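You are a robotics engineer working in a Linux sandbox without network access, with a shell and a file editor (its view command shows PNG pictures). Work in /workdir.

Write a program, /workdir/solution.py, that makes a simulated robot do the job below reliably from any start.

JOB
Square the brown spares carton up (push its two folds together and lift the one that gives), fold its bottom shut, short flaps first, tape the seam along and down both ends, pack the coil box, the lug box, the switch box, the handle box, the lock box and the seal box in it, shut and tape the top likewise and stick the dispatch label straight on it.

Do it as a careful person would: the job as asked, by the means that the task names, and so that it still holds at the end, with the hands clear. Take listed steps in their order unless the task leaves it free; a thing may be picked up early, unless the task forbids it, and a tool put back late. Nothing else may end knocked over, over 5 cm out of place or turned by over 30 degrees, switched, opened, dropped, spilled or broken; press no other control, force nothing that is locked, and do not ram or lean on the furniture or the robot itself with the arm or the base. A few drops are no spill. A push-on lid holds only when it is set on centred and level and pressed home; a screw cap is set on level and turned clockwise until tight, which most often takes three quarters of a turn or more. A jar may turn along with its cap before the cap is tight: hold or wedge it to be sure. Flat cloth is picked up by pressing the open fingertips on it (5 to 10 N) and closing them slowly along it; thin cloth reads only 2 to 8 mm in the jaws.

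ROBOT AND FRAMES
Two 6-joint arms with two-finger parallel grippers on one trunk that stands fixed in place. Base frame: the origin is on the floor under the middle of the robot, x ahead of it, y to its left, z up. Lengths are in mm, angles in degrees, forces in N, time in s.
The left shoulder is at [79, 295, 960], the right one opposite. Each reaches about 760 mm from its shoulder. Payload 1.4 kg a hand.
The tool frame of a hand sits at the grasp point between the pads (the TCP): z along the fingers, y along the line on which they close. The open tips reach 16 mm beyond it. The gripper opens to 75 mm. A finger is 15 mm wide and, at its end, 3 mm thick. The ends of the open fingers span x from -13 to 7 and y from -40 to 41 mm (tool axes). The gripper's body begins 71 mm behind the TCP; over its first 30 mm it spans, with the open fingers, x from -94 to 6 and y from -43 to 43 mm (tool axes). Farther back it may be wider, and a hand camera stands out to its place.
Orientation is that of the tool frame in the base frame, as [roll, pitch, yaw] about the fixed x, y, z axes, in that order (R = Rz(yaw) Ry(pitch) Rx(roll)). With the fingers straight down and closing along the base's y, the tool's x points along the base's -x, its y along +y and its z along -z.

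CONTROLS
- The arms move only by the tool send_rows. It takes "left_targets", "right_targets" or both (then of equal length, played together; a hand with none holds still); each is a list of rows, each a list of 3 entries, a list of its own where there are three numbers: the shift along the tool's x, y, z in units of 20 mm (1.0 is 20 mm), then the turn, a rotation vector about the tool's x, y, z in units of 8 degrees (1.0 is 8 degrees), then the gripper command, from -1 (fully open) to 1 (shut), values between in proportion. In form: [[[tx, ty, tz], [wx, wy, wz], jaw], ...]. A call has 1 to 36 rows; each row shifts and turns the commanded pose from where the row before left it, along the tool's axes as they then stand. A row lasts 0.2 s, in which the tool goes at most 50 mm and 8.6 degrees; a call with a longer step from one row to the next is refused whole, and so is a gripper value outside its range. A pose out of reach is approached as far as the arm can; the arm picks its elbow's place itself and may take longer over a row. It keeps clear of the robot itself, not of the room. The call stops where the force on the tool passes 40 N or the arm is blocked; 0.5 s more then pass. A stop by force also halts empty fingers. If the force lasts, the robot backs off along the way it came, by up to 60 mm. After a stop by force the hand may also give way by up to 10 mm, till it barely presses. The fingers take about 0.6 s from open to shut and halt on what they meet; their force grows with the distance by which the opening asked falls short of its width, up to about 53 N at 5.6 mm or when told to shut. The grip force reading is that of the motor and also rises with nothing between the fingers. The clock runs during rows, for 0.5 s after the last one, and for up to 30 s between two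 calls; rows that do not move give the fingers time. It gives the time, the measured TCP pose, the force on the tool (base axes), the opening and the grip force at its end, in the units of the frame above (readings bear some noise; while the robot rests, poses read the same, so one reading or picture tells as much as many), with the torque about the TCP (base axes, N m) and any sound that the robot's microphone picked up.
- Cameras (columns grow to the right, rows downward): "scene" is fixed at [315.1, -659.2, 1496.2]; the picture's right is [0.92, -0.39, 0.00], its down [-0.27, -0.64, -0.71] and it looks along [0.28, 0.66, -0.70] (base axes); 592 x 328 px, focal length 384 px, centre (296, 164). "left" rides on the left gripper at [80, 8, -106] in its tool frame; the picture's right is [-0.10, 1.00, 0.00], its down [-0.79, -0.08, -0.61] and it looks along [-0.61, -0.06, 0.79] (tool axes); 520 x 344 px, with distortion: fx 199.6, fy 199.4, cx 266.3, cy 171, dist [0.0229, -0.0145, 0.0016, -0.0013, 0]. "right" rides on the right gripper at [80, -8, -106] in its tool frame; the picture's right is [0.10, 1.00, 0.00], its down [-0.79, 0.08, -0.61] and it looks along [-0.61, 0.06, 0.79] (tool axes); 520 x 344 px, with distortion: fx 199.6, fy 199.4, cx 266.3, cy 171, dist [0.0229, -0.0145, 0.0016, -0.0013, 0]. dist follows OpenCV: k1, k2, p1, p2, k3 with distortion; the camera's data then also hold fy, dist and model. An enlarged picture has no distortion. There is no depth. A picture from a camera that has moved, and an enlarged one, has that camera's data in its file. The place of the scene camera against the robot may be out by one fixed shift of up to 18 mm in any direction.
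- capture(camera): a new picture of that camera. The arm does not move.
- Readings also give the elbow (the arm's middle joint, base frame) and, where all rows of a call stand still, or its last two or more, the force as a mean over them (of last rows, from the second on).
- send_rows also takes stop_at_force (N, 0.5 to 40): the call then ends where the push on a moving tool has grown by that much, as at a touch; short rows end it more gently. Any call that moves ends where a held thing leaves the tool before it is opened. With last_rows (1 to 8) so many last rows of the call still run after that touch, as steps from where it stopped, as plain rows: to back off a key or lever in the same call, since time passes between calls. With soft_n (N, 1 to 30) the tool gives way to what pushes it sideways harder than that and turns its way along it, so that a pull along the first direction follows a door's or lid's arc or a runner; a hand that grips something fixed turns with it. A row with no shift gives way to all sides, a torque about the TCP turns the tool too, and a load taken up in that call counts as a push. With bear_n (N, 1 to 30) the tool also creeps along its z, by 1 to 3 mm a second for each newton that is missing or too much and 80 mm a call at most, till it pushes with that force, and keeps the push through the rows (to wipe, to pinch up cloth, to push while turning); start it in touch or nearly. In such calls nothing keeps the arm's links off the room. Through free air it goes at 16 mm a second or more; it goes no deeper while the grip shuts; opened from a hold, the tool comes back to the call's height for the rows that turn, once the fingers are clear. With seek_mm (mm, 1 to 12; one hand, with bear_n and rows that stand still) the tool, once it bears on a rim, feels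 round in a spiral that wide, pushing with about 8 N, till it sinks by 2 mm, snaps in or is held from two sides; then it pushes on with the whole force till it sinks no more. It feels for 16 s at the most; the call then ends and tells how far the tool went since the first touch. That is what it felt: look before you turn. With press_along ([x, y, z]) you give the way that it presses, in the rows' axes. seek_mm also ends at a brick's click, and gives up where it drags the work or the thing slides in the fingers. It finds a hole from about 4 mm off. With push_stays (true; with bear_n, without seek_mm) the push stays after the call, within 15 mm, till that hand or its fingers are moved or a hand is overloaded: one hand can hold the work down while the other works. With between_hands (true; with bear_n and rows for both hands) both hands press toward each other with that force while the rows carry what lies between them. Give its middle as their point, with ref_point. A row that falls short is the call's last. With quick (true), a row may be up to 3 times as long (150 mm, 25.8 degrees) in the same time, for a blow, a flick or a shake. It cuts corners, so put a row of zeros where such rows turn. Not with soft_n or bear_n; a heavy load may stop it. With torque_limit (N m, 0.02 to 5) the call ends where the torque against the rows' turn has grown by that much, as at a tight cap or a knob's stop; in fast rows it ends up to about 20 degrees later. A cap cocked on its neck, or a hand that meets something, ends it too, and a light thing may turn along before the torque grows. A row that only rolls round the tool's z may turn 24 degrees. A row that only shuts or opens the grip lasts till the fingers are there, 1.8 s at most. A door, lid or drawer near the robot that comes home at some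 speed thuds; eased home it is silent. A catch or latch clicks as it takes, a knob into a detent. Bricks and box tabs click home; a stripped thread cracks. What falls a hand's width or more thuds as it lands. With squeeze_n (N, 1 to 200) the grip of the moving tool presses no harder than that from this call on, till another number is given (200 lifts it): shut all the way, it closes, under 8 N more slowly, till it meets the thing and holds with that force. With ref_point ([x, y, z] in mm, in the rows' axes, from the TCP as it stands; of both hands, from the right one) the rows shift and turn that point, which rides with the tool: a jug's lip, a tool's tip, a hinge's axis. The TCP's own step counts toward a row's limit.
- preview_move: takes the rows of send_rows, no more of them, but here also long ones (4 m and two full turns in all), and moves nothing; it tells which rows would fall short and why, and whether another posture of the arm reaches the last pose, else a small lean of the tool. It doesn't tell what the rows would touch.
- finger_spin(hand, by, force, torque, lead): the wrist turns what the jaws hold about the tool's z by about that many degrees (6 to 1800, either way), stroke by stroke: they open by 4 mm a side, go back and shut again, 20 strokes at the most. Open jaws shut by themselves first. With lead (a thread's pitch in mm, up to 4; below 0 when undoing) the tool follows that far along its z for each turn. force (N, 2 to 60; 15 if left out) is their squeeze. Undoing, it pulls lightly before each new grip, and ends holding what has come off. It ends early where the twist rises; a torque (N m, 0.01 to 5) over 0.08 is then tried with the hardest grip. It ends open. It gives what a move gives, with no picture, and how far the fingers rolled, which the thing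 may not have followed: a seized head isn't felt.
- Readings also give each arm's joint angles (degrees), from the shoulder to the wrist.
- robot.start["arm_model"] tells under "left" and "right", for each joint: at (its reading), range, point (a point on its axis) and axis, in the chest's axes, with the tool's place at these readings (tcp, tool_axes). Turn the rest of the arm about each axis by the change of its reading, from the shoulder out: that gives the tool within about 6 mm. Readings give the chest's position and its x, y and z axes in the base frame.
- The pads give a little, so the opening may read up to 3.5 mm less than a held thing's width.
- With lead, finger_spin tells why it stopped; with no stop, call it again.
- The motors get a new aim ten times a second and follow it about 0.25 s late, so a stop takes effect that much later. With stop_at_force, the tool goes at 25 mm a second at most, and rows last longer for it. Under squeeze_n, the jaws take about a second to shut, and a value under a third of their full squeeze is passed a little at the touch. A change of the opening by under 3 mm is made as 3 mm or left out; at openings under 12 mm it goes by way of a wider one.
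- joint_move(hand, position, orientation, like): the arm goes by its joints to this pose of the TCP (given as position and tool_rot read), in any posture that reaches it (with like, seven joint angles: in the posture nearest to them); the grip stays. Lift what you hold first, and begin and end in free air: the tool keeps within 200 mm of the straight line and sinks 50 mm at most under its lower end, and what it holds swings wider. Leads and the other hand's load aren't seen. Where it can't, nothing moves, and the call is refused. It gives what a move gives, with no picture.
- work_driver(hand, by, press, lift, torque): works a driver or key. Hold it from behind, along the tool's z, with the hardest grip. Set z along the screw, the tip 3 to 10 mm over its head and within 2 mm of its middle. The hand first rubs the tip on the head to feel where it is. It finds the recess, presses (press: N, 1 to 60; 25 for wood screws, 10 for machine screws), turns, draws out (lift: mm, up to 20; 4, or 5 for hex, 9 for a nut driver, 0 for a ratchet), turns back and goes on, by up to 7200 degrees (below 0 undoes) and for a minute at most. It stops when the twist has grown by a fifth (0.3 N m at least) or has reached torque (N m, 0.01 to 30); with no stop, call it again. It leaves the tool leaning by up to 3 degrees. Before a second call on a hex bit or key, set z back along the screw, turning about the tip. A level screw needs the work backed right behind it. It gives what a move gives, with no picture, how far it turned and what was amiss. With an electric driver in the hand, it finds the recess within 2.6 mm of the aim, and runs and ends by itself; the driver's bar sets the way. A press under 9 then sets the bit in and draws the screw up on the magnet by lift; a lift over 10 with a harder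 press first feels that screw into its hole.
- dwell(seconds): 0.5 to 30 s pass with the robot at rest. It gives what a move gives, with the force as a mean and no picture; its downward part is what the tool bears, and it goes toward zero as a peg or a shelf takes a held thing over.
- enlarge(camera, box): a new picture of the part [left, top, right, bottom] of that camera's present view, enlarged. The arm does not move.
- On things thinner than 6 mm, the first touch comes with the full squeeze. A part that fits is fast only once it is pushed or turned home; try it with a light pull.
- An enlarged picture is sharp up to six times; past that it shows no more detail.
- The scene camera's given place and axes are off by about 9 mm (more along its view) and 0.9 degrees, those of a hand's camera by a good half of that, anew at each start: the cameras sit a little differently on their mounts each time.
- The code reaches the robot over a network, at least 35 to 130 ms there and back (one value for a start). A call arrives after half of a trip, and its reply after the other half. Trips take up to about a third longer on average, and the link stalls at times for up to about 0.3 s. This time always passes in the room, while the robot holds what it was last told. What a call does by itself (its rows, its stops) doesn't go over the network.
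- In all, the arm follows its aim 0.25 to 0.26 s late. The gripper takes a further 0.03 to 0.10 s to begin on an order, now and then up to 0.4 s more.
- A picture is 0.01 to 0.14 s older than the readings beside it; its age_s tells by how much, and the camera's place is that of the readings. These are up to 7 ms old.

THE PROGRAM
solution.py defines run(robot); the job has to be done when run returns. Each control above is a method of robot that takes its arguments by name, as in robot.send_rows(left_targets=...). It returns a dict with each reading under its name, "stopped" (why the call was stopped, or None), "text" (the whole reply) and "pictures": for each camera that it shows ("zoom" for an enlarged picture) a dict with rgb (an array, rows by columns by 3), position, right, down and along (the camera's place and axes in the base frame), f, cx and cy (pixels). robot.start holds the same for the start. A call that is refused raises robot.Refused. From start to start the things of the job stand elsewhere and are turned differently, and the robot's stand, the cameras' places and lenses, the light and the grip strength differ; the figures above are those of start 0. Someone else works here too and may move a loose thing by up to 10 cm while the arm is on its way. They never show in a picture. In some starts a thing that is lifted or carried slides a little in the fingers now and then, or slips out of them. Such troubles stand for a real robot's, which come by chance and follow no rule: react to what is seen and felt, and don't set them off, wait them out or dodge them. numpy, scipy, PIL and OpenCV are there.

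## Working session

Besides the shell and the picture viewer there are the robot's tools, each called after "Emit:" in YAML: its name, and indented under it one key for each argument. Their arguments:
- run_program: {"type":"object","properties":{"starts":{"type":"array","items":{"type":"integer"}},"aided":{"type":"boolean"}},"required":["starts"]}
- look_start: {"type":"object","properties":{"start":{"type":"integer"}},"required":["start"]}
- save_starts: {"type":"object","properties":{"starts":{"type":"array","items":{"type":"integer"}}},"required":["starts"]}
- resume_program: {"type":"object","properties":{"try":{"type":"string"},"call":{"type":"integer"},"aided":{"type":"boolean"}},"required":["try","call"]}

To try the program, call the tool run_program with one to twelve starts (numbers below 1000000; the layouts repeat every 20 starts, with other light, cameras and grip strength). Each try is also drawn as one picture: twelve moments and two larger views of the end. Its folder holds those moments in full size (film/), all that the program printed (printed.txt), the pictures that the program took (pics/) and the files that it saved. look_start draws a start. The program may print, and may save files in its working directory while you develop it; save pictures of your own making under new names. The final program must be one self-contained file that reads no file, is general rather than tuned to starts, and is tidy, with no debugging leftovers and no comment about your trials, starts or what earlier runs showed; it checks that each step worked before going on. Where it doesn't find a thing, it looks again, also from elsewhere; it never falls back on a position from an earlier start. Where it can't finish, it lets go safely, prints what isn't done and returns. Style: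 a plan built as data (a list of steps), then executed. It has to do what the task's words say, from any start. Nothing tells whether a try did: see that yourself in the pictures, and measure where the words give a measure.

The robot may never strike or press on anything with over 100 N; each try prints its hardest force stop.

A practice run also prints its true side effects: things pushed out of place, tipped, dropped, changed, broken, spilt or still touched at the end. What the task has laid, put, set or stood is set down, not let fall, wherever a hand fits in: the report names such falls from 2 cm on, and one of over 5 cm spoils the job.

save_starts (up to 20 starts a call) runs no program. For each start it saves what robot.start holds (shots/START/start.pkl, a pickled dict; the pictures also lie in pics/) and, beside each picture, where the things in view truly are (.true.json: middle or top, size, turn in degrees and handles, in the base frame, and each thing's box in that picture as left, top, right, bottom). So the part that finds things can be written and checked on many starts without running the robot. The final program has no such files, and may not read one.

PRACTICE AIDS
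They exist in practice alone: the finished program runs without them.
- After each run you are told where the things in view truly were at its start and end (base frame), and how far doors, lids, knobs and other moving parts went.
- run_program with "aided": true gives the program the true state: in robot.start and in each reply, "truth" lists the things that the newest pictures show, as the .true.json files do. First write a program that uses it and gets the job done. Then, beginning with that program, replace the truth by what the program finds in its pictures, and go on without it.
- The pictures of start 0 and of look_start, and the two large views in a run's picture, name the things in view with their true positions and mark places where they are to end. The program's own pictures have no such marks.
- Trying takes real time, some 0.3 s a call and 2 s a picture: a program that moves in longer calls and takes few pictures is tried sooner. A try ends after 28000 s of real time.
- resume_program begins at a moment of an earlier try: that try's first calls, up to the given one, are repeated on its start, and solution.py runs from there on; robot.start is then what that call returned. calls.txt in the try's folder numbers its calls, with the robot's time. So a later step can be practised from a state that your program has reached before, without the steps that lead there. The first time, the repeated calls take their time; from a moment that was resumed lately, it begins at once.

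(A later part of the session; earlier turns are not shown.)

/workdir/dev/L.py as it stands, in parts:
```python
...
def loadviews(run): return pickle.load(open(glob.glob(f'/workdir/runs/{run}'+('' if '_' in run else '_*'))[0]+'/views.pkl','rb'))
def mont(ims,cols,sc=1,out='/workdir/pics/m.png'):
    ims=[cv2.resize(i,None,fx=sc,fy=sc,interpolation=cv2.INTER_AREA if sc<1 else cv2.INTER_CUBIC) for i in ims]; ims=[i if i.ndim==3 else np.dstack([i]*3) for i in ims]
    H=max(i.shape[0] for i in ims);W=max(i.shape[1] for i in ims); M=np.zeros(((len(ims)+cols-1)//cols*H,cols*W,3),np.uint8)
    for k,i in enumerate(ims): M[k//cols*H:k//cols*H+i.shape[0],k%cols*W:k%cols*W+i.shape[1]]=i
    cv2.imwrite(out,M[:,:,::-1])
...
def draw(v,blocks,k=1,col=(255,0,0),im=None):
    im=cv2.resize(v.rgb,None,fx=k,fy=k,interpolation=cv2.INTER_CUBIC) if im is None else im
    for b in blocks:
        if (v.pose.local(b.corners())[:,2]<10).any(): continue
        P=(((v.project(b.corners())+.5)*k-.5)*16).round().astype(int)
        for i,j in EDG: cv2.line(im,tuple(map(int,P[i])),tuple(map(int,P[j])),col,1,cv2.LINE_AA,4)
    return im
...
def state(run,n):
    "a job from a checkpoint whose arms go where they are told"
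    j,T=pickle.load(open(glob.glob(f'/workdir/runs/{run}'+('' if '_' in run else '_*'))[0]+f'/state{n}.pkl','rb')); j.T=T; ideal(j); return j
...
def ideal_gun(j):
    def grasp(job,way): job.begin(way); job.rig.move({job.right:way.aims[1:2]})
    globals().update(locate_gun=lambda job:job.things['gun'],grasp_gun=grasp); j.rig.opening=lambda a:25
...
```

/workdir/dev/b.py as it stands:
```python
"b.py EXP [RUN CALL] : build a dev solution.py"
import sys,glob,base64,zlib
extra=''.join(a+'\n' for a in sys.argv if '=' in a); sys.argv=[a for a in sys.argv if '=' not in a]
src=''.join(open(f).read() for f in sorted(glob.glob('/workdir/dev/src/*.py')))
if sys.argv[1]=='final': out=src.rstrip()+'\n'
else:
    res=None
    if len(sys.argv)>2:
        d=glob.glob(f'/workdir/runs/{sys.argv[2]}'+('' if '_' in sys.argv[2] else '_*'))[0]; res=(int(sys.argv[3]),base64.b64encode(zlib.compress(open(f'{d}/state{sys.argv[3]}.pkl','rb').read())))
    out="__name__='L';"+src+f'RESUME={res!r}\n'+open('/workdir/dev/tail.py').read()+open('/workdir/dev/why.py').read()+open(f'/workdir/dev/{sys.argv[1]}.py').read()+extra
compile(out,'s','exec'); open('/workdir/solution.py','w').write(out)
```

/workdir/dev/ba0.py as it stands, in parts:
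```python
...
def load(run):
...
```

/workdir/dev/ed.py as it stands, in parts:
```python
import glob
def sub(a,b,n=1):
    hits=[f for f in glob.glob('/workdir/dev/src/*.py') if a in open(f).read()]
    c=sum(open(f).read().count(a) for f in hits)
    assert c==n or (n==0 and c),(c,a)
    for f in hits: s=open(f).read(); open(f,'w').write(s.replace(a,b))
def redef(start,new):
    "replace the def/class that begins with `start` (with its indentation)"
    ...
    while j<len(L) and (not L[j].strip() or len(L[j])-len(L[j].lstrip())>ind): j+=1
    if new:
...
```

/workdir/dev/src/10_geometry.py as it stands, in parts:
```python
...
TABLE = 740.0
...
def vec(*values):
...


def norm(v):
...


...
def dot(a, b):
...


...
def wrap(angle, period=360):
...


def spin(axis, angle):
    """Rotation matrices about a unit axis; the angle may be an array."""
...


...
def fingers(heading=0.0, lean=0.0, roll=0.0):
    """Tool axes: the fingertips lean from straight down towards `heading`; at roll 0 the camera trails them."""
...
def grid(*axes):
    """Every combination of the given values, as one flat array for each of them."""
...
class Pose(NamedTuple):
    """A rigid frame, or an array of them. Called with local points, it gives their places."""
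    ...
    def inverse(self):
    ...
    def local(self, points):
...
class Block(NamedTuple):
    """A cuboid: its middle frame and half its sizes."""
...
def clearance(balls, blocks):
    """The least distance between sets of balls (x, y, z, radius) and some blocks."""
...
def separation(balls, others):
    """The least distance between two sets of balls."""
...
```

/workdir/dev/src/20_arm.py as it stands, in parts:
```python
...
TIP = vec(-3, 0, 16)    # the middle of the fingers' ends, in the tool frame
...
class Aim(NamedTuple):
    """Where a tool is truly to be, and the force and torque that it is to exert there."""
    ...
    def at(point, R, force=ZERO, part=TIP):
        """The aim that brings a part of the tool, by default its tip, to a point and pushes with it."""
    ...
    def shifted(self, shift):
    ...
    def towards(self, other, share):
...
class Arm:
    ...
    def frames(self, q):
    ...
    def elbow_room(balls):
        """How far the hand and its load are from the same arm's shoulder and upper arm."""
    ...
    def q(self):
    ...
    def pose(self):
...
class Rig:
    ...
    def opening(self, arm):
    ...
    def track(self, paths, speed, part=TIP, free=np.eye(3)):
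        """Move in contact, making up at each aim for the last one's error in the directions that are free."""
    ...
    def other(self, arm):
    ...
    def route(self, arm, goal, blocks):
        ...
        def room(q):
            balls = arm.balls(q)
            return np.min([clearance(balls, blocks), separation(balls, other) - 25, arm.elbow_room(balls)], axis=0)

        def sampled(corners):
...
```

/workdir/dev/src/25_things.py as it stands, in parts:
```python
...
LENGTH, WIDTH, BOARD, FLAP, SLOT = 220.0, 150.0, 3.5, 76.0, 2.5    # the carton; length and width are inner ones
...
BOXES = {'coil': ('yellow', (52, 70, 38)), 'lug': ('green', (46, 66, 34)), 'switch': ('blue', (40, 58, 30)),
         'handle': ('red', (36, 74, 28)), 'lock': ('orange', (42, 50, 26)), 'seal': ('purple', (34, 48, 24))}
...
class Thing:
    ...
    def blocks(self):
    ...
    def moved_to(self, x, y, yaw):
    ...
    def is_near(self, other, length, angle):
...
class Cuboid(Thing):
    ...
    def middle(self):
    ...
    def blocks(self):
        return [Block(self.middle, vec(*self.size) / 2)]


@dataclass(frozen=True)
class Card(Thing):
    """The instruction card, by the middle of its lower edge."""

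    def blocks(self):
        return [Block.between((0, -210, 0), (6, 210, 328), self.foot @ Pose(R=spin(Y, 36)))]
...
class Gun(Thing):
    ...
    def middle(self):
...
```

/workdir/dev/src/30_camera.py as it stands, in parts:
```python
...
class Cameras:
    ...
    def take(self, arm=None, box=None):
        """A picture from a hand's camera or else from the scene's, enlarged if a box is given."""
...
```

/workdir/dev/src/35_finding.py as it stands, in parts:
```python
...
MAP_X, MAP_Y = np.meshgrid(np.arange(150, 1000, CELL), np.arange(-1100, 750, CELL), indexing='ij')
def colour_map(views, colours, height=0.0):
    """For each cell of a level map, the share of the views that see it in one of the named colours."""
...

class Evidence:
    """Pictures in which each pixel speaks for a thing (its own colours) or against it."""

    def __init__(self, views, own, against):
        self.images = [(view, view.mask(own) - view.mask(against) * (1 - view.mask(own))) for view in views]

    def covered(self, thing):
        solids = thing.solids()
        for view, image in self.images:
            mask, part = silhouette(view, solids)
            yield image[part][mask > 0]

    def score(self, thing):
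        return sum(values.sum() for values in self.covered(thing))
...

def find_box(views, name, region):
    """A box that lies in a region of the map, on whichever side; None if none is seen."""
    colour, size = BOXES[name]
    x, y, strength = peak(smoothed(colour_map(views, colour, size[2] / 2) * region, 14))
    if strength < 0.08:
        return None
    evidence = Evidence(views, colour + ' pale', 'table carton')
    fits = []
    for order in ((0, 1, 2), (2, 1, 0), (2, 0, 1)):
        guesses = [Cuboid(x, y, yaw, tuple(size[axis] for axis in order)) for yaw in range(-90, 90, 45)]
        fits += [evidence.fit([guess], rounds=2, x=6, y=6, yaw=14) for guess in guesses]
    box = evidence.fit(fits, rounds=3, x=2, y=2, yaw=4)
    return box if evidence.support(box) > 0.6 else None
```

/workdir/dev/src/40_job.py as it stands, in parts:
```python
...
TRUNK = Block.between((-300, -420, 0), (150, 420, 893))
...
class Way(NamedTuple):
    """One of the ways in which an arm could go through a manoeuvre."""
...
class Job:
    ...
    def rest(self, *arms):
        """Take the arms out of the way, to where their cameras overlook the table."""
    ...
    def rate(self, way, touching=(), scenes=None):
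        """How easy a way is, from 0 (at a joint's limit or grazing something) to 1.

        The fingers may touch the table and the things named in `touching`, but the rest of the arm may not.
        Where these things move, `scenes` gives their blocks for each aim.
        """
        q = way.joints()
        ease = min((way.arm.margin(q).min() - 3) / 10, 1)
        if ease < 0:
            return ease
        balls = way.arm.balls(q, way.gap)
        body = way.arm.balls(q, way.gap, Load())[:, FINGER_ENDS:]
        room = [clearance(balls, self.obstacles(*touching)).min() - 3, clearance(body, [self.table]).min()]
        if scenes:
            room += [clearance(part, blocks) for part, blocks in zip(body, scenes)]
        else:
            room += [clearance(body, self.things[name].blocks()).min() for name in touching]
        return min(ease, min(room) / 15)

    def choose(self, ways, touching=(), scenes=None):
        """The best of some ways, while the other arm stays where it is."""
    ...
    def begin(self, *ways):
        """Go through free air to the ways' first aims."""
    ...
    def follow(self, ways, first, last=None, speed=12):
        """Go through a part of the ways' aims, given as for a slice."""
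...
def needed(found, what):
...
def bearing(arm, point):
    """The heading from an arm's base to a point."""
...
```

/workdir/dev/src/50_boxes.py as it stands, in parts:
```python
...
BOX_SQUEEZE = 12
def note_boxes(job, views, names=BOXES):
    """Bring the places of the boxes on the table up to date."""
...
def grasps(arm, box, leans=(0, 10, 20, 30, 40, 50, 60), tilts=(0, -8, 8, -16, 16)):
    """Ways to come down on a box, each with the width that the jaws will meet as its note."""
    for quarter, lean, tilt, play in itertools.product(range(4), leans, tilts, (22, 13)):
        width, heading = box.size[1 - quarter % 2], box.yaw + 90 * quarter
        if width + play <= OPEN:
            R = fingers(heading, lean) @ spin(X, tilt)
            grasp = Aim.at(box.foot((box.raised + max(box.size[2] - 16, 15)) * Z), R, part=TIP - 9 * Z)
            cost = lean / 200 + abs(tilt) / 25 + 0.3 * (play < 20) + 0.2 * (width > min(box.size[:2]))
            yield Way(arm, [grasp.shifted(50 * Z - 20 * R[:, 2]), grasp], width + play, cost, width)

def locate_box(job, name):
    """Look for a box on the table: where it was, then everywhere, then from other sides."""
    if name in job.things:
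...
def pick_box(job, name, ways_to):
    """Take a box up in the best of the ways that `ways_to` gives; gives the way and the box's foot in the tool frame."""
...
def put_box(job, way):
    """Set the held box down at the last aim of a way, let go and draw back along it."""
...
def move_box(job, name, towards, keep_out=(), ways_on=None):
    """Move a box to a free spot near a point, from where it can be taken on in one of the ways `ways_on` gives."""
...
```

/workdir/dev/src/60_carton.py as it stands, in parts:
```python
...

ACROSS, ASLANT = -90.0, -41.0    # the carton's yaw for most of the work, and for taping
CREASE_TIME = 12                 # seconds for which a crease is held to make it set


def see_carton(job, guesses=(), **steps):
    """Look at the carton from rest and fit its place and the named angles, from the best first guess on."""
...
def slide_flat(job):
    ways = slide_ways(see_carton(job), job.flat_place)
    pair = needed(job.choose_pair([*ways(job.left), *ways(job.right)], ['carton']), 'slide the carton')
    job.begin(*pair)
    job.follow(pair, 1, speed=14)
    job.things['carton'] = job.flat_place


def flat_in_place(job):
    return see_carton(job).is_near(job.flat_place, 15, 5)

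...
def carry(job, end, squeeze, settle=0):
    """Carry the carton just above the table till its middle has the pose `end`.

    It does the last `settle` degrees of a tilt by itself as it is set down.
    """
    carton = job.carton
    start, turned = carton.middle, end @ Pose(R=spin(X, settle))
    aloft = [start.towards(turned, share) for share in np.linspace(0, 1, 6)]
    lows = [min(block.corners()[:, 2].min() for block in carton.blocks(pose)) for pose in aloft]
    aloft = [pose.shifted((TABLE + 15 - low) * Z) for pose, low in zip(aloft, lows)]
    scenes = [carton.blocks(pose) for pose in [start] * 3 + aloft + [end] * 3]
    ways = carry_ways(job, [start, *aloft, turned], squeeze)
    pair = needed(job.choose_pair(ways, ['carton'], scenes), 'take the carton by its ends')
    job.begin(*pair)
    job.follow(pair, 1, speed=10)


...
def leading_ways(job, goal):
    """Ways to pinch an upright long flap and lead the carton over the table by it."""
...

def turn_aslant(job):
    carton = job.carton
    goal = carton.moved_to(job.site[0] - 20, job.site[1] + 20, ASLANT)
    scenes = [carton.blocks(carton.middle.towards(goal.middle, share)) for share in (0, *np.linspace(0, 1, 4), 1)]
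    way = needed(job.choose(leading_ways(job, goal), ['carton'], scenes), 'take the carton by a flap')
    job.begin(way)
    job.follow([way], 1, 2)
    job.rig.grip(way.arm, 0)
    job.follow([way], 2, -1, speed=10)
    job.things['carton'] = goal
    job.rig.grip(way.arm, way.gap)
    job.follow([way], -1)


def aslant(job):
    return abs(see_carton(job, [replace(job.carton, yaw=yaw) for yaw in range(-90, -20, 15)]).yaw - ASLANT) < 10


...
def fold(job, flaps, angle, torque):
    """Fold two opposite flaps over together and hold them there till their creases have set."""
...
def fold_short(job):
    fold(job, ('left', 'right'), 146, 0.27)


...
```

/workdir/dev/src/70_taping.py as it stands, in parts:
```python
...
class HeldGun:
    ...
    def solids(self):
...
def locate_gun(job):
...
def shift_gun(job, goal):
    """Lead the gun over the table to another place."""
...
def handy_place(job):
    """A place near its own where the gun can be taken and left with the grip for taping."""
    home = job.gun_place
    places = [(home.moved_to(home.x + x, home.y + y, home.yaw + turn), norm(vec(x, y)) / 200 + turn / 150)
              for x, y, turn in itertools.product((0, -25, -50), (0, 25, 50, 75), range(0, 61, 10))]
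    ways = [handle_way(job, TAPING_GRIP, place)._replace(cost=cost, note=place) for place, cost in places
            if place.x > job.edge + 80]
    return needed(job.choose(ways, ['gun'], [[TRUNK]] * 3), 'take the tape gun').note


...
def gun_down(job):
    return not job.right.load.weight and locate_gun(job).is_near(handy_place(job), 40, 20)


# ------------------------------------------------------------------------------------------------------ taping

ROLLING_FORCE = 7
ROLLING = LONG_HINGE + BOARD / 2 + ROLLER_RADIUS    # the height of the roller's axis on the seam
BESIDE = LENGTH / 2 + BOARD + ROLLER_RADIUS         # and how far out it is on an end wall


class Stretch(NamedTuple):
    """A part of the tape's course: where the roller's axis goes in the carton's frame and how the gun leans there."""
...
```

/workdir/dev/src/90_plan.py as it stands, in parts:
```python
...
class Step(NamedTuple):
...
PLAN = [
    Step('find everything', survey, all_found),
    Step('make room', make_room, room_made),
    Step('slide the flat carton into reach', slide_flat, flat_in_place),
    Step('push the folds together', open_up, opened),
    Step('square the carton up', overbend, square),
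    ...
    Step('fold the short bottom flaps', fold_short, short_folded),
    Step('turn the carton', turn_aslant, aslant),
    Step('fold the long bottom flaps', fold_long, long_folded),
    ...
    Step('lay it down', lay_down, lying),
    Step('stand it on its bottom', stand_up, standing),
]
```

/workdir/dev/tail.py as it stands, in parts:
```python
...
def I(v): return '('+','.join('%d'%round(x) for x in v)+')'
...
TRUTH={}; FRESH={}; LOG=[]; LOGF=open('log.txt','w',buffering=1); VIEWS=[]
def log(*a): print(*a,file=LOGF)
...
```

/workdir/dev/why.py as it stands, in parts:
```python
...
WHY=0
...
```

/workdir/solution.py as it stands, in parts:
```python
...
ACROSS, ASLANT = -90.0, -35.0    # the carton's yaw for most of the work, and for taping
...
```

```bash
cd /workdir/dev; cat > src/75_packing.py <<'E'
# ----------------------------------------------------------------------------------------------------- packing

FLOOR = 2 * BOARD + 1


class Slot(NamedTuple):
    """A box's place in the carton, the hand that reaches it, and how that hand has to lean to fit in."""
    along: float
    across: float
    hand: str
    lean: float


SLOTS = {'coil': Slot(9, -33, 'left', 3), 'lug': Slot(12, 33, 'left', 4),
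         'switch': Slot(-76, -31, 'right', 36), 'handle': Slot(-70, 31, 'right', 34),
         'lock': Slot(81, -31, 'left', 38), 'seal': Slot(82, 31, 'left', 38)}


def packing_ways(job, slot, box, held):
    """Ways to take a held box down the middle of the carton and aside to its slot."""
    arm, foot, side = getattr(job, slot.hand), job.carton.foot, np.sign(slot.across)
    place = replace(box.moved_to(*foot((slot.along, slot.across, 0))[:2], job.carton.yaw + 90), raised=FLOOR)
    floor = max([FLOOR] + [other.raised + other.size[2] for other in job.packed.values() if place.overlap(other) > 0.1])
    R = foot.R @ spin(X, 6 * side) @ fingers(90 - 90 * arm.side, slot.lean)
    corners = (Pose(R=R) @ held @ box.foot.inverse())(box.solids()[0])
    down = Aim(Pose(place.foot(floor * Z) - (*corners.mean(axis=0)[:2], corners[:, 2].min()), R))
    inward = foot.R @ (-arm.side * slot.lean / 4, -15 * side, 0)
    for extra in (0, 12, 24):
        outward = spin(spin(Z, bearing(arm, foot.p)) @ -Y, extra)
        high = Aim(Pose(down.pose.p + inward + (195 + FLOOR - floor) * Z, outward @ R))
        aims = [high, down.shifted(inward + 95 * Z), down.shifted(inward + 52 * Z), down.shifted(44 * Z), down]
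        yield Way(arm, aims, job.rig.opening(arm) + 11, extra / 60, replace(place, raised=floor))


def pack(job, name):
    slot = SLOTS[name]
    arm = getattr(job, slot.hand)

    def ways_to(box):
        ways = (grasps(arm, box, [slot.lean + extra]) for extra in (0, 8, -8))
        return [way._replace(cost=way.cost + 0.3 * (rank > 0)) for rank, some in enumerate(ways) for way in some
                if way.note == min(box.size[:2])]

    if not any(job.rate(way, [name]) > 0.2 for way in ways_to(locate_box(job, name))):
        move_box(job, name, vec(job.edge + 60, 200), ways_on=ways_to)
    _, box, held = pick_box(job, name, ways_to)
    way = needed(job.choose(packing_ways(job, slot, box, held), ['carton'], []), f'put the {name} box in')
    put_box(job, way)
    job.packed[name] = way.note


def look_inside(job):
    """Bring the list of the boxes in the carton up to date."""
    carton, arm = job.carton, job.left
    ways = [Way(arm, [Aim(carton.foot @ Pose(vec(25 + lean, across, 225), fingers(toe, lean)))], cost=lean / 20 + toe / 90)
            for across, toe, lean in itertools.product((0, -25), (0, 20), (0, 8, 16))]
    job.rest(job.right)
    job.begin(needed(job.choose(ways), 'look into the carton'))
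    views = [job.cameras.take(arm)]
    cells = carton.foot.local(np.stack([MAP_X, MAP_Y, np.full_like(MAP_X, TABLE)], axis=-1))
    inside = (abs(cells[..., :2]) < (LENGTH / 2, WIDTH / 2)).all(axis=-1)
    for name in BOXES.keys() - job.things.keys():
        box = find_box(views, name, inside, job.packed[name].raised if name in job.packed else FLOOR)
        job.packed.pop(name, None)
        if box:
            job.packed[name] = box


def packed(job, name):
    see_carton(job)
    look_inside(job)
    job.rest()
    return name in job.packed


E
cat > x_.py <<'E'
from ed import *
sub("def find_box(views, name, region):","def find_box(views, name, region, raised=0.0):")
sub("colour_map(views, colour, size[2] / 2) * region","colour_map(views, colour, raised + size[2] / 2) * region")
sub("tuple(size[axis] for axis in order)) for yaw","tuple(size[axis] for axis in order), raised) for yaw")
sub("""        return [Block(self.middle, vec(*self.size) / 2)]
""","""        return [Block(self.middle, vec(*self.size) / 2)]

    def overlap(self, other):
        \"\"\"The share of its ground plan that lies in another's.\"\"\"
        shares = np.linspace(-0.45, 0.45, 10)
        points = other.foot.local(self.foot(np.stack(grid(shares, shares, [0]), axis=-1) * self.size))
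        return (abs(points) <= vec(*other.size) / 2).all(axis=1).mean()
""")
sub("""            grasp = Aim.at(box.foot((box.raised + max(box.size[2] - 16, 15)) * Z), R, part=TIP - 9 * Z)
""","""            point = box.foot(spin(Z, 90 * quarter) @ (-min(lean, 40) / 5, 0, max(box.size[2] - 12, 16)))
            grasp = Aim.at(point, R, part=TIP - 9 * Z)
""")
sub("cost, width)\n\ndef locate_box","cost, width)\n\n\ndef locate_box")
sub("""        if scenes:
            room""","""        if scenes is not None:
            room""")
sub("['gun'], [[TRUNK]] * 3)","['gun'], [])")
sub("""ACROSS, ASLANT = -90.0, -41.0    # the carton's yaw for most of the work, and for taping
CREASE_TIME = 12                 # seconds for which a crease is held to make it set
""","""ACROSS = -90.0      # the carton's yaw for most of the work
CREASE_TIME = 12    # seconds for which a crease is held to make it set
STATIONS = {'packing': (-20, 140, ACROSS), 'taping': (-20, 20, -41)}    # x and y from the work site, and yaw
""")
redef("def turn_aslant(",'''
def at_station(job, station):
    x, y, yaw = STATIONS[station]
    return job.carton.moved_to(job.site[0] + x, job.site[1] + y, yaw)


def lead(job, station):
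    carton, goal = job.carton, at_station(job, station)
    scenes = [carton.blocks(carton.middle.towards(goal.middle, share)) for share in (0, *np.linspace(0, 1, 4), 1)]
    way = needed(job.choose(leading_ways(job, goal), ['carton'], scenes), 'take the carton by a flap')
    job.begin(way)
    job.follow([way], 1, 2)
    job.rig.grip(way.arm, 0)
    job.rig.track({way.arm: way.aims[2:-1] + way.aims[-2:-1]}, 10)
    job.things['carton'] = goal
    job.rig.grip(way.arm, way.gap)
    job.follow([way], -1)
''')
redef("def aslant(",'''
def led(job, station):
    guesses = [at_station(job, other) for other in STATIONS] + [job.carton.moved_to(*job.site, ACROSS)]
    return see_carton(job, guesses).is_near(at_station(job, station), 20, 7)
''')
sub("""    job.begin(*pair)
    job.follow(pair, 1, speed=10)


def stand_up""","""    job.begin(*pair)
    job.follow(pair, 1, 3, speed=10)
    job.rig.track({way.arm: way.aims[3:-3] for way in pair}, 10, free=np.outer(Z, Z))
    job.follow(pair, -3, speed=10)


def stand_up""")
sub("TABLE + 15 - low","TABLE + 18 - low")
sub("Step('turn the carton', turn_aslant, aslant),","Step('turn the carton for taping its bottom', lead, led, ('taping',)),")
sub("""    Step('stand it on its bottom', stand_up, standing),
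""","""    Step('stand it on its bottom', stand_up, standing),
    Step('bring it between the hands', lead, led, ('packing',)),
    *(Step(f'pack the {name} box', pack, packed, (name,)) for name in BOXES),
    Step('fold the short top flaps', fold_short, short_folded),
    Step('turn the carton for taping its top', lead, led, ('taping',)),
    Step('fold the long top flaps', fold_long, long_folded),
    Step('fetch the tape gun again', fetch_gun, has_gun),
    *(Step(f'tape the {name} of the top', tape, taped, (name,)) for name in STRETCHES),
    Step('lay the tape gun down again', lay_gun_down, gun_down),
    Step('put it back in its place', return_gun, gun_returned),
""")
sub("fold(job, ('left', 'right'), 146, 0.27)","fold(job, ('left', 'right'), 140 if job.packed else 146, 0.27)")
sub("""    return not job.right.load.weight and locate_gun(job).is_near(handy_place(job), 40, 20)
""","""    return not job.right.load.weight and locate_gun(job).is_near(handy_place(job), 40, 20)


def return_gun(job):
    if not job.things['gun'].is_near(job.gun_place, 15, 8):
        shift_gun(job, job.gun_place)


def gun_returned(job):
    return locate_gun(job).is_near(job.gun_place, 20, 12)
""")
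E
python3 x_.py; cat >> L.py <<'E'
def ideal_boxes(j):
    op={}
    def grip(a,gap,squeeze=200):
        a.gap=gap; w=gap
        if squeeze==BOX_SQUEEZE:
            b=min((j.things[n] for n in BOXES if n in j.things),key=lambda b:norm(b.middle.p-a.aim.pose.p)); w=b.size[int(abs(a.aim.pose.R[:,1]@b.foot.R[:,1])>.7)]
        elif gap==0: w=25
        op[a]=w; return w
    j.rig.grip=grip; j.rig.opening=lambda a:op.get(a,25)
def dry(j,a,b=None):
    ideal_gun(j); ideal_boxes(j); globals().update(see_held_gun=lambda job:0)
    for k,s in list(enumerate(PLAN))[a:b]:
        j.k=k
        if WHY: print(k,s.name)
        j.rest(); s.act(j,*s.args)
E
cat > x_.py <<'E'
from L import *
j=state('050',388); dry(j,18)
E
python3 x_.py 2>&1 | cut -c1-170
```

```text
18 bring it between the hands
   way r  cost0.07 margin(23,35,37,38,38,26) q4 =99 table=201 own(80,29,29,29,29,80) sep=138
19 pack the coil box
   way l  cost0.10 margin(17,22) q3 lug=24 table=68 own(99,32) sep=443
   way l  cost0.00 margin(21,30) q4 handle=26 table=68 own() sep=443
   way l  cost0.35 margin(17,30) q4 carton=23 table=70 own(102,34) sep=431
   NO WAY l  cost0.20 margin(-8,-9,6,13,21) q4 =99 table=81 own(102,21,15,1,1) sep=211
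Traceback (most recent call last):
  File "/workdir/dev/x_.py", line 2, in <module>
    j=state('050',388); dry(j,18)
                        ~~~^^^^^^
  File "/workdir/dev/L.py", line 55, in dry
    j.rest(); s.act(j,*s.args)
              ~~~~~^^^^^^^^^^^
  File "src", line 1956, in pack
  File "src", line 1188, in needed
L.Trouble: there is no way to put the coil box in
```

```bash
cd /workdir/dev; cat > x_.py <<'E'
from ed import *
sub("""    for extra in (0, 12, 24):
        outward = spin(spin(Z, bearing(arm, foot.p)) @ -Y, extra)
        high = Aim(Pose(down.pose.p + inward + (195 + FLOOR - floor) * Z, outward @ R))
        aims = [high, down.shifted(inward + 95 * Z), down.shifted(inward + 52 * Z), down.shifted(44 * Z), down]
        yield Way(arm, aims, job.rig.opening(arm) + 11, extra / 60, replace(place, raised=floor))
""","""    for lean in np.linspace(slot.lean, 38, 4):
        aims = [Aim(down.pose.shifted(inward + height * Z) @ Pose(-90 * Z, spin(Y, share * (slot.lean - lean))) @ Pose(90 * Z))
                for height, share in ((190 + FLOOR - floor, 1), (95, 0.8), (48, 0.4))]
        aims += [down.shifted(0.3 * inward + 40 * Z), down]
        yield Way(arm, aims, job.rig.opening(arm) + 11, lean / 100, replace(place, raised=floor))
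""")
E
python3 x_.py; cat > x_.py <<'E'
from L import *
j=state('050',388); dry(j,18)
E
python3 x_.py 2>&1 | cut -c1-170
```

```text
18 bring it between the hands
   way r  cost0.07 margin(23,35,37,38,38,26) q4 =99 table=201 own(80,29,29,29,29,80) sep=138
19 pack the coil box
   way l  cost0.10 margin(17,22) q3 lug=24 table=68 own(99,32) sep=443
   way l  cost0.00 margin(21,30) q4 handle=26 table=68 own() sep=443
   way l  cost0.35 margin(17,30) q4 carton=23 table=70 own(102,34) sep=431
   way l  cost0.38 margin(15,31,25,13,21) q4 =99 table=81 own(101,21,2,5,1) sep=204
20 pack the lug box
   NO WAY l  cost0.15 margin(28,30) q3 carton=-8 table=60 own(94,28) sep=377
   NO WAY r  cost0.52 margin(14,3) q3 carton=-14 table=35 own(86,24) sep=204
Traceback (most recent call last):
  File "/workdir/dev/x_.py", line 2, in <module>
    j=state('050',388); dry(j,18)
                        ~~~^^^^^^
  File "/workdir/dev/L.py", line 55, in dry
    j.rest(); s.act(j,*s.args)
              ~~~~~^^^^^^^^^^^
  File "src", line 1954, in pack
  File "src", line 1325, in move_box
  File "src", line 1274, in pick_box
  File "src", line 1188, in needed
L.Trouble: there is no way to take the lug box
```

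```bash
cd /workdir/dev; cat dry2.py | head -40; ls /workdir/runs | tr '\n' ' '; ls *.pkl /tmp/*.pkl 2>/dev/null
```

```text
"kinematic dry run: dry2.py START [RUN CALL]"
import sys,runpy,pickle,json,glob,os,numpy as np
from scipy.spatial.transform import Rotation as Rot
i=int(sys.argv[1])
class Fake:
    class Refused(Exception): pass
    def __init__(s):
        s.start=pickle.load(open(f'/workdir/shots/{i%20}/start.pkl','rb'))
        if len(sys.argv)>2:
            d=glob.glob(f'/workdir/runs/{sys.argv[2]}_start{i}')[0]; e=[e for e in pickle.load(open(d+'/log.pkl','rb')) if e[0]==int(sys.argv[3])][0]; s.start.update(e[2])
        s.r=dict(s.start)
    def send_rows(s,**k):
        s.r=dict(s.r)
        for h in('left','right'):
            rows=k.get(h+'_targets')
            if not rows: continue
            p=np.array(s.r[h+'_position']);R=Rot.from_euler('xyz',s.r[h+'_tool_rot'],degrees=True)
            for t,w,j in rows:
                assert np.linalg.norm(t)<=2.5 and np.linalg.norm(w)<=1.075 and abs(j)<=1,(t,w,j)
                p=p+R.apply(np.array(t)*20);R=R*Rot.from_rotvec(np.array(w)*8,degrees=True)
            s.r[h+'_position']=list(p);s.r[h+'_tool_rot']=list(R.as_euler('xyz',degrees=True)); s.r[h+'_finger_gap']=37.5*(1-j); n=len(rows)
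        s.r['t']=round(s.r['t']+.6+.2*n,1)
        return s.r
    def dwell(s,**k): return s.r
    def capture(s,camera): return s.r
    def enlarge(s,camera,box): return {'pictures':{'zoom':s.start['pictures'][camera]}}
os.makedirs('/tmp/dry',exist_ok=True); os.chdir('/tmp/dry')
runpy.run_path('/workdir/solution.py')['run'](Fake())
002_start13 003_start13 004_start13 005_start2 006_start7 007_start7 008_start7 009_start7 010_start7 011_start7 012_start7 013_start7 014_start7 015_start7 016_start7 017_start7 018_start7 019_start7 020_start7 021_start7 022_start7 023_start7 024_start7 025_start7 026_start7 027_start7 028_start7 029_start0 029_start1 029_start7 030_start0 030_start1 030_start9 031_start0 032_start0 033_start0 034_start0 035_start0 036_start0 037_start0 038_start0 039_start0 040_start0 041_start0 042_start0 043_start0 044_start0 045_start0 046_start0 047_start0 048_start0 049_start0 050_start0 051_start0 /tmp/ba.pkl
/tmp/cams.pkl
/tmp/log.pkl
/tmp/resume.pkl
/tmp/truth.pkl
```

```bash
cd /workdir/dev; cat > x_.py <<'E'
from ed import *
import re
s=open('src/75_packing.py').read()
s=re.sub(r"SLOTS = \{.*?\}\n","""SLOTS = {'coil': Slot(-9, -33, 'right', 3), 'lug': Slot(-12, 33, 'right', 4),
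         'switch': Slot(76, -31, 'left', 36), 'handle': Slot(70, 31, 'left', 34),
         'lock': Slot(-81, -31, 'right', 38), 'seal': Slot(-82, 31, 'right', 38)}
""",s,flags=re.S); open('src/75_packing.py','w').write(s)
sub("'packing': (-20, 140, ACROSS)","'packing': (-20, 70, ACROSS)")
sub("""    Step('bring it between the hands', lead, led, ('packing',)),
    *(Step(f'pack the {name} box', pack, packed, (name,)) for name in BOXES),
""","""    *(Step(f'pack the {name} box', pack, packed, (name,)) for name in ('coil', 'lug')),
    Step('bring the carton between the hands', lead, led, ('packing',)),
    *(Step(f'pack the {name} box', pack, packed, (name,)) for name in ('switch', 'handle', 'lock', 'seal')),
""")
sub("move_box(job, name, vec(job.edge + 60, 200), ways_on=ways_to)","move_box(job, name, vec(job.edge + 60, job.carton.y + 200), ways_on=ways_to)")
sub("""    carton, arm = job.carton, job.left
    ways = [Way(arm, [Aim(carton.foot @ Pose(vec(25 + lean, across, 225), fingers(toe, lean)))], cost=lean / 20 + toe / 90)
            for across, toe, lean in itertools.product((0, -25), (0, 20), (0, 8, 16))]
    job.rest(job.right)
""","""    carton, arm = job.carton, job.right
    ways = [Way(arm, [Aim(carton.foot @ Pose(vec(-20 - lean, 0, 225), fingers(180, lean)))], cost=lean / 20)
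            for lean in (0, 8, 16)]
""")
E
python3 x_.py; cat > x_.py <<'E'
from L import *
j=state('050',388); dry(j,18)
E
time python3 x_.py 2>&1 | cut -c1-170
```

```text
18 pack the coil box
   way l  cost0.10 margin(17,22) q3 lug=24 table=68 own(99,32) sep=447
   way l  cost0.00 margin(38,38) q6 carton=18 table=68 own() sep=330
   way r  cost0.66 margin(25,37) q4 carton=26 table=56 own(92,28) sep=52
   way r  cost0.38 margin(14,32,34,30,38) q4 =99 table=76 own(96,17,2,3,-1) sep=237
19 pack the lug box
   way l  cost0.15 margin(28,30) q3 label=47 table=60 own(94,28) sep=369
   way l  cost0.00 margin(25,25) q6 carton=34 table=60 own() sep=349
   way r  cost0.34 margin(20,32) q4 carton=23 table=60 own(98,31) sep=81
   way r  cost0.15 margin(17,37,44,41,48) q4 =99 table=72 own(99,25,5,6,5) sep=252
20 bring the carton between the hands
   way r  cost0.07 margin(23,35,37,38,39,27) q4 =99 table=201 own(80,29,29,29,29,80) sep=187
21 pack the switch box
   way l  cost0.18 margin(30,28) q3 handle=25 table=52 own(92,27) sep=477
   NO WAY l  cost0.36 margin(-6,17,29,33,39) q3 =99 table=89 own(64,22,8,12,7) sep=182
Traceback (most recent call last):
  File "/workdir/dev/x_.py", line 2, in <module>
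    j=state('050',388); dry(j,18)
                        ~~~^^^^^^
  File "/workdir/dev/L.py", line 55, in dry
    j.rest(); s.act(j,*s.args)
              ~~~~~^^^^^^^^^^^
  File "src", line 1956, in pack
  File "src", line 1188, in needed
L.Trouble: there is no way to put the switch box in
real	0m3.303s
user	0m3.361s
sys	0m0.127s
```

```bash
cd /workdir/dev; cat > x_.py <<'E'
from ed import *
sub("'packing': (-20, 70, ACROSS)","'packing': (-20, 80, ACROSS)")
sub("""    inward = foot.R @ (-arm.side * slot.lean / 4, -15 * side, 0)
    for lean in np.linspace(slot.lean, 38, 4):
        aims = [Aim(down.pose.shifted(inward + height * Z) @ Pose(-90 * Z, spin(Y, share * (slot.lean - lean))) @ Pose(90 * Z))
                for height, share in ((190 + FLOOR - floor, 1), (95, 0.8), (48, 0.4))]
        aims += [down.shifted(0.3 * inward + 40 * Z), down]
        yield Way(arm, aims, job.rig.opening(arm) + 11, lean / 100, replace(place, raised=floor))
""","""    for lean in np.linspace(slot.lean, 38, 4):
        aims = [Aim(down.shifted(foot.R @ (-arm.side * back * slot.lean, -side * inward, height))
                    @ Pose(-90 * Z, spin(Y, share * (slot.lean - lean))) @ Pose(90 * Z))
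                for height, inward, back, share in DESCENT]
        yield Way(arm, aims, job.rig.opening(arm) + 11, lean / 100, replace(place, raised=floor))
""")
sub("down = Aim(Pose(place.foot(floor * Z) - (*corners.mean(axis=0)[:2], corners[:, 2].min()), R))","down = Pose(place.foot(floor * Z) - (*corners.mean(axis=0)[:2], corners[:, 2].min()), R)")
sub("""'seal': Slot(-82, 31, 'right', 38)}
""","""'seal': Slot(-82, 31, 'right', 38)}
# Height above a slot, shift towards the seam, shift backward for each degree of lean, and share of any extra lean.
DESCENT = ((190, 15, 1.5, 1), (140, 15, 0.25, 1), (95, 15, 0.25, 0.8), (48, 15, 0.25, 0.4), (40, 4, 0.1, 0), (0, 0, 0, 0))
""")
E
python3 x_.py; cat > x_.py <<'E'
from L import *
j=state('050',388); dry(j,18)
E
time python3 x_.py 2>&1 | cut -c1-170 | tail -n +13
```

```text
21 pack the switch box
   way l  cost0.18 margin(30,28) q3 handle=25 table=52 own(92,27) sep=477
   way l  cost0.38 margin(7,7,26,35,38,43) q3 =99 table=89 own(102,58,21,9,11,7) sep=192
22 pack the handle box
   way l  cost0.17 margin(44,43) q3 seal=56 table=52 own(92,26) sep=416
   way l  cost0.34 margin(16,16,31,39,34,35) q3 =99 table=88 own(103,57,18,5,10,7) sep=204
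23 pack the lock box
   way l  cost0.00 margin(16,20) q4 seal=16 table=57 own(102,35) sep=474
   way l  cost0.00 margin(37,46) q4 carton=26 table=57 own() sep=379
   way r  cost0.83 margin(60,61) q5 carton=17 table=40 own(87,27) sep=41
Traceback (most recent call last):
  File "/workdir/dev/x_.py", line 2, in <module>
    j=state('050',388); dry(j,18)
                        ~~~^^^^^^
  File "/workdir/dev/L.py", line 55, in dry
    j.rest(); s.act(j,*s.args)
              ~~~~~^^^^^^^^^^^
  File "src", line 1956, in pack
  File "src", line 1275, in pick_box
  File "src", line 1173, in begin
  File "src", line 1107, in swing
  File "src", line 454, in swing
  File "src", line 292, in command_for
L.Trouble: a place is out of reach of the right hand
real	0m5.355s
user	0m5.436s
sys	0m0.116s
```

```bash
cd /workdir/dev; cat > x_.py <<'E'
from ed import *
sub("""            return np.min([clearance(balls, blocks), separation(balls, other) - 25, arm.elbow_room(balls)], axis=0)
""","""            outreach = dot(arm.frames(q)[-1].p - arm.base, spin(Z, q[..., 0])[..., 0]) - 20
            return np.min([clearance(balls, blocks), separation(balls, other) - 25, arm.elbow_room(balls), outreach], axis=0)
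""")
E
python3 x_.py; cat > x_.py <<'E'
from L import *
j=state('050',388); dry(j,18)
E
time python3 x_.py 2>&1 | cut -c1-170 | tail -n +19
```

```text
23 pack the lock box
   way l  cost0.00 margin(16,20) q4 seal=16 table=57 own(102,35) sep=474
   way l  cost0.00 margin(37,46) q4 carton=26 table=57 own() sep=379
   way r  cost0.83 margin(60,61) q5 carton=17 table=40 own(87,27) sep=41
   way r  cost0.38 margin(28,41,50,53,54,54) q4 =99 table=44 own(60,23,11,11,10,6) sep=190
24 pack the seal box
   way l  cost0.00 margin(31,31) q6 =99 table=57 own(104,37) sep=454
   way l  cost0.00 margin(37,46) q4 carton=21 table=57 own() sep=373
   way r  cost0.83 margin(54,55) q6 carton=22 table=41 own(90,30) sep=37
   way r  cost0.38 margin(40,52,59,59,59,59) q4 =99 table=44 own(60,24,12,12,9,5) sep=201
25 fold the short top flaps
   way l (0, 50, 0, 28) cost0.00 margin(40,41,48,50,48,46,45) q5 =99 table=111 own(61,45,48,43,34,29,19) sep=293
   way r (0, 62, 0, 28) cost0.06 margin(13,21,32,38,44,48,47) q6 =99 table=99 own(66,46,51,43,31,28,7) sep=329
26 turn the carton for taping its top
   way l  cost0.33 margin(47,58,69,70,59,49) q4 =99 table=175 own(73,24,24,24,24,73) sep=81
27 fold the long top flaps
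   way l (50, 50, 90, 28) cost0.17 margin(43,48,51,53,55,56,57) q3 =99 table=149 own(54,37,40,42,45,47,41) sep=264
   way r (0, 50, -90, 0) cost0.00 margin(30,31,33,34,34,34,33) q3 =99 table=133 own(66,43,47,50,48,41,25) sep=343
28 fetch the tape gun again
29 tape the right half of the top
   way l  cost0.38 margin(59,67,71,75,75,75) q4 =99 table=146 own(80,47,29,13,13,13) sep=260
   way r  cost0.00 margin(31,31,31,40,40,40) q5 =99 table=224 own(151,132,132,122,122,142) sep=375
30 tape the left half of the top
   way l  cost0.31 margin(38,38,38,38,38,38) q5 =99 table=75 own(69,30,30,30,30,30) sep=377
   way r  cost0.10 margin(48,48,48,37,37,42) q3 =99 table=232 own(160,136,136,136,136,160) sep=221
31 tape the right end of the top
   way l  cost0.38 margin(59,67,75,75,75,75) q4 =99 table=146 own(121,86,46,46,46,46) sep=260
   way r  cost0.00 margin(23,24,24,24,24,23) q5 =99 table=141 own(123,103,103,132,132,149) sep=448
32 tape the left end of the top
   NO WAY l  cost0.17 margin(45,51,51,51,51,51) q3 =99 table=143 own(83,46,46,46,46,46) sep=325
   NO WAY r  cost0.20 margin(31,28,28,23,23,27) q3 =99 table=196 own(148,131,131,103,103,123) sep=105
Traceback (most recent call last):
  File "/workdir/dev/x_.py", line 2, in <module>
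    j=state('050',388); dry(j,18)
                        ~~~^^^^^^
  File "/workdir/dev/L.py", line 55, in dry
    j.rest(); s.act(j,*s.args)
              ~~~~~^^^^^^^^^^^
  File "src", line 1869, in tape
  File "src", line 1189, in needed
L.Trouble: there is no way to tape the left end
real	0m14.419s
user	0m14.433s
sys	0m0.184s
```

```bash
cd /workdir/dev; cat >> tail.py <<'E'
_report=report
def report(job):
    _report(job)
    if job.packed and 'inside' in TRUTH:
        t=TRUTH['inside']; F=Pose(vec(*t['top']),spin(Z,job.carton.yaw+wrap(t['yaw']-job.carton.yaw,180)))
        log('   carton err',I((job.carton.foot.p-job.G(F.p))[:2]),'in:',*['%s%s%d%s/%s'%(n[:2],I(F.local(vec(*b['centre']))-BOXES[n][1][2]/2*Z),wrap(b['yaw']-t['yaw']-90,180),' T%d'%b['tilt'] if b['tilt']>3 else '',I(job.carton.foot.local(job.packed[n].foot.p)[:2])) for n in BOXES if n in job.packed for b in [TRUTH[n+' box']]])
E
python3 b.py go 050 388 STOP=29
```

```text
(no output)
```

Emit:
resume_program:
  try: "050_start0"
  call: 388
  aided: true

```text
start 0: the program ran to its end; ended at 751 s after 49 calls; force stops 0; side effects: none; picture: runs/052_start0/film.png
truly, at the start (base frame, mm): brown spares carton middle [493.0, -65.0, 742.0], turned -75.0 degrees; coil box middle [620.0, 199.0, 759.0], turned -93.0 degrees; brown spares carton inside top [450.0, -76.0, 818.0], turned -75.0 degrees; lug box middle [615.0, 103.0, 757.0], turned 108.0 degrees; switch box middle [524.0, 132.0, 755.0], turned -177.0 degrees; handle box middle [436.0, 208.0, 754.0], turned -80.0 degrees; lock box middle [573.0, 320.0, 753.0], turned -13.0 degrees; seal box middle [492.0, 302.0, 752.0], turned -3.0 degrees; dispatch label middle [725.0, 154.0, 815.0], turned -79.0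 degrees; brown spares carton front bottom flap middle [407.0, -88.0, 742.0], turned to 0.0 degrees (shut 90.0, open 0.0); brown spares carton left bottom flap middle [402.0, -53.0, 748.0], turned to 0.0 degrees (shut 90.0, open 0.0); brown spares carton back bottom flap middle [445.0, -233.0, 751.0], turned to 0.0 degrees (shut 90.0, open 0.0); brown spares carton left wall middle [484.0, -31.0, 748.0], turned to 2.0 degrees (shut 90.0, open 0.0); brown spares carton back wall middle [531.0, -210.0, 751.0], turned to 178.0 degrees (shut 90.0, open 0.0); brown spares carton left top flap middle [567.0, -10.0, 748.0], turned to 0.0 degrees (shut 90.0, open 0.0); brown spares carton front top flap middle [579.0, -43.0, 742.0], turned to 0.0 degrees (shut 90.0, open 0.0)
truly, at the end (base frame, mm): brown spares carton middle [536.0, -145.0, 792.0], turned -90.0 degrees; coil box middle [399.0, 62.0, 759.0], turned 163.0 degrees; brown spares carton inside top [459.0, -145.0, 748.0], turned -90.0 degrees; lug box middle [615.0, 103.0, 757.0], turned 108.0 degrees; switch box middle [400.0, 278.0, 755.0], turned 73.0 degrees; handle box middle [436.0, 208.0, 754.0], turned -80.0 degrees; lock box middle [573.0, 320.0, 753.0], turned -13.0 degrees; seal box middle [492.0, 302.0, 752.0], turned -3.0 degrees; dispatch label middle [725.0, 154.0, 815.0], turned -79.0 degrees; brown spares carton left top flap middle [458.0, -33.0, 877.0], turned to 0.0 degrees (shut 90.0, open 0.0); brown spares carton left wall middle [458.0, -32.0, 792.0], turned to 90.6 degrees (shut 90.0, open 0.0); brown spares carton left bottom flap middle [458.0, -71.0, 746.0], turned to 89.9 degrees (shut 90.0, open 0.0); brown spares carton back top flap middle [383.0, -144.0, 881.0], turned to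 1.0 degrees (shut 90.0, open 0.0); brown spares carton back wall middle [382.0, -144.0, 792.0], turned to 89.4 degrees (shut 90.0, open 0.0); brown spares carton back bottom flap middle [420.0, -144.0, 742.0], turned to 90.2 degrees (shut 90.0, open 0.0); brown spares carton front bottom flap middle [498.0, -145.0, 742.0], turned to 90.2 degrees (shut 90.0, open 0.0)
truly, parts that move: brown spares carton front bottom flap turns from 90 (shut) to 0 (open) degrees: 0 at the start, 0 to 90.2 on the way, 90.2 at the end; brown spares carton left bottom flap turns from 90 (shut) to 0 (open) degrees: 0 at the start, 0 to 89.9 on the way, 89.9 at the end; brown spares carton back bottom flap turns from 90 (shut) to 0 (open) degrees: 0 at the start, 0 to 90.2 on the way, 90.2 at the end; brown spares carton left wall turns from 90 (shut) to 0 (open) degrees: 2 at the start, 2 to 90.6 on the way, 90.6 at the end; brown spares carton back wall turns from 90 (shut) to 0 (open) degrees: 178 at the start, 89.4 to 178 on the way, 89.4 at the end; brown spares carton left top flap turns from 90 (shut) to 0 (open) degrees: 0 at the start, 0 to 0 on the way, 0 at the end; brown spares carton front top flap turns from 90 (shut) to 0 (open) degrees: 0 at the start, 0 to 0.9 on the way, 0.9 at the end; brown spares carton back top flap turns from 90 (shut) to 0 (open) degrees: 1 at the start, 1 to 1 on the way, 1 at the end
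EXC Trouble('the coil box does not stay in place')
```

```bash
cd /workdir/dev; ./lg
```

```text
# /workdir/runs/052_start0
== 18 pack the coil box 0
Traceback (most recent call last):
  File "solution.py", line 2064, in run
    try: experiment(job)
         ~~~~~~~~~~^^^^^
  File "solution.py", line 2123, in experiment
    s.act(job,*s.args); ok=s.done(job,*s.args); report(job); log('   ok',ok,'cpu',round(time.process_time()-t))
    ~~~~~^^^^^^^^^^^^^
  File "solution.py", line 1957, in pack
    _, box, held = pick_box(job, name, ways_to)
                   ~~~~~~~~^^^^^^^^^^^^^^^^^^^^
  File "solution.py", line 1282, in pick_box
    raise Trouble(f'the {name} box does not stay in place')
L.Trouble: the coil box does not stay in place
```

```bash
cd /workdir/dev; cat > x_.py <<'E'
from L import *
V,T,j=loadviews('052'); b=j.things['coil']; print(b, j.G(T['coil box']['centre']),T['coil box']['yaw'])
print([(v.n,v.arm and v.arm.name[0]) for v in V])
gs=[];
for v in V:
    if gs and v.n==gs[-1][-1].n+1: gs[-1].append(v)
    else: gs.append([v])
for g in gs: note_boxes(j,g,['coil']); c=j.things.get('coil'); print(g[0].n,c and (I((c.x,c.y,c.yaw)),c.size))
mont([draw(v,b.blocks(),im=np.uint8(v.rgb*(.6+.4*v.free[...,None]))) for v in V[-6:]],3,.6)
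E
python3 x_.py
```

```text
Cuboid(x=np.float64(284.0), y=np.float64(75.0), yaw=np.float64(-115.0), size=(52, 70, 38), raised=0.0) [390.6  63.2 759. ] 163.0
[(389, None), (390, 'l'), (391, 'r'), (394, None), (395, 'l'), (396, 'r'), (416, None), (417, 'l'), (418, 'r'), (423, None), (424, 'l'), (425, 'r'), (430, None), (431, 'l'), (432, 'r'), (435, None), (436, 'l'), (437, 'r')]
389 ('(610,202,-94)', (52, 70, 38))
394 ('(612,202,88)', (52, 70, 38))
416 ('(282,78,-62)', (38, 70, 52))
423 ('(298,62,-115)', (38, 70, 52))
430 ('(390,64,-17)', (52, 70, 38))
435 ('(284,75,-115)', (52, 70, 38))
```

View /workdir/pics/m.png

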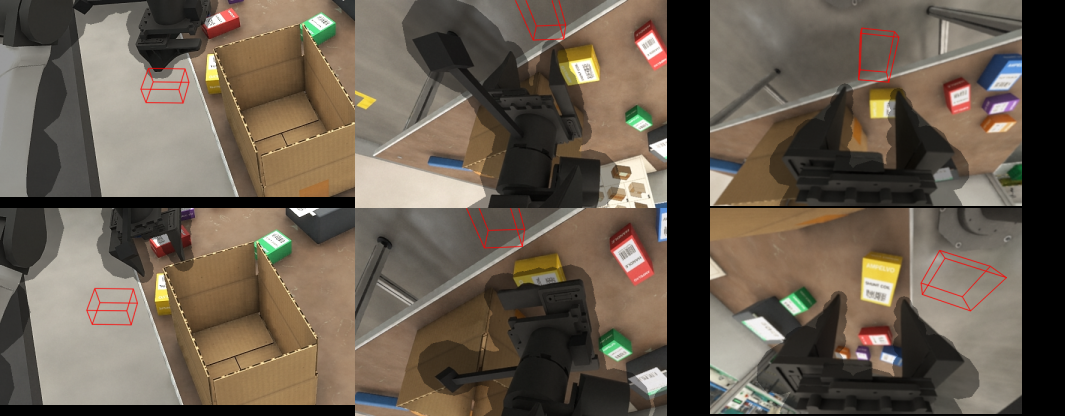

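```bash
cd /workdir/dev; cat > y_.py <<'E'
from ed import *
sub('''    """Pictures in which each pixel speaks for a thing (its own colours) or against it."""

    def __init__(self, views, own, against):
        self.images = [(view, view.mask(own) - view.mask(against) * (1 - view.mask(own))) for view in views]
''','''    """Pictures in which each pixel speaks for a thing (its own colours and any print within them) or against it."""

    def __init__(self, views, own, against, printed=None):
        self.images = []
        for view in views:
            mask = view.mask(own)
            if printed:
                mask = np.maximum(mask, hulls(mask) * view.mask(printed))
            self.images.append((view, mask - view.mask(against) * (1 - mask)))
''')
sub('''class Evidence:
''','''def hulls(mask):
    """A mask with each of its patches made convex."""
    patches = cv2.morphologyEx(cv2.medianBlur(np.uint8(mask), 3), cv2.MORPH_CLOSE, np.ones((7, 7)))
    for contour in cv2.findContours(patches, cv2.RETR_EXTERNAL, cv2.CHAIN_APPROX_SIMPLE)[0]:
        cv2.fillConvexPoly(patches, cv2.convexHull(contour), 1)
    return patches


class Evidence:
''')
sub("Evidence(views, colour + ' pale', 'table carton')","Evidence(views, colour, 'table carton' if raised else 'table pale', printed='pale dark')")
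E
python3 y_.py; python3 x_.py;  python3 b.py go 050 388 STOP=29
```

```text
Cuboid(x=np.float64(284.0), y=np.float64(75.0), yaw=np.float64(-115.0), size=(52, 70, 38), raised=0.0) [390.6  63.2 759. ] 163.0
[(389, None), (390, 'l'), (391, 'r'), (394, None), (395, 'l'), (396, 'r'), (416, None), (417, 'l'), (418, 'r'), (423, None), (424, 'l'), (425, 'r'), (430, None), (431, 'l'), (432, 'r'), (435, None), (436, 'l'), (437, 'r')]
389 ('(610,200,88)', (52, 70, 38))
394 ('(610,201,87)', (52, 70, 38))
416 ('(389,66,-17)', (52, 70, 38))
423 ('(390,66,-17)', (52, 70, 38))
430 ('(390,64,-16)', (52, 70, 38))
435 ('(390,65,-16)', (52, 70, 38))
```

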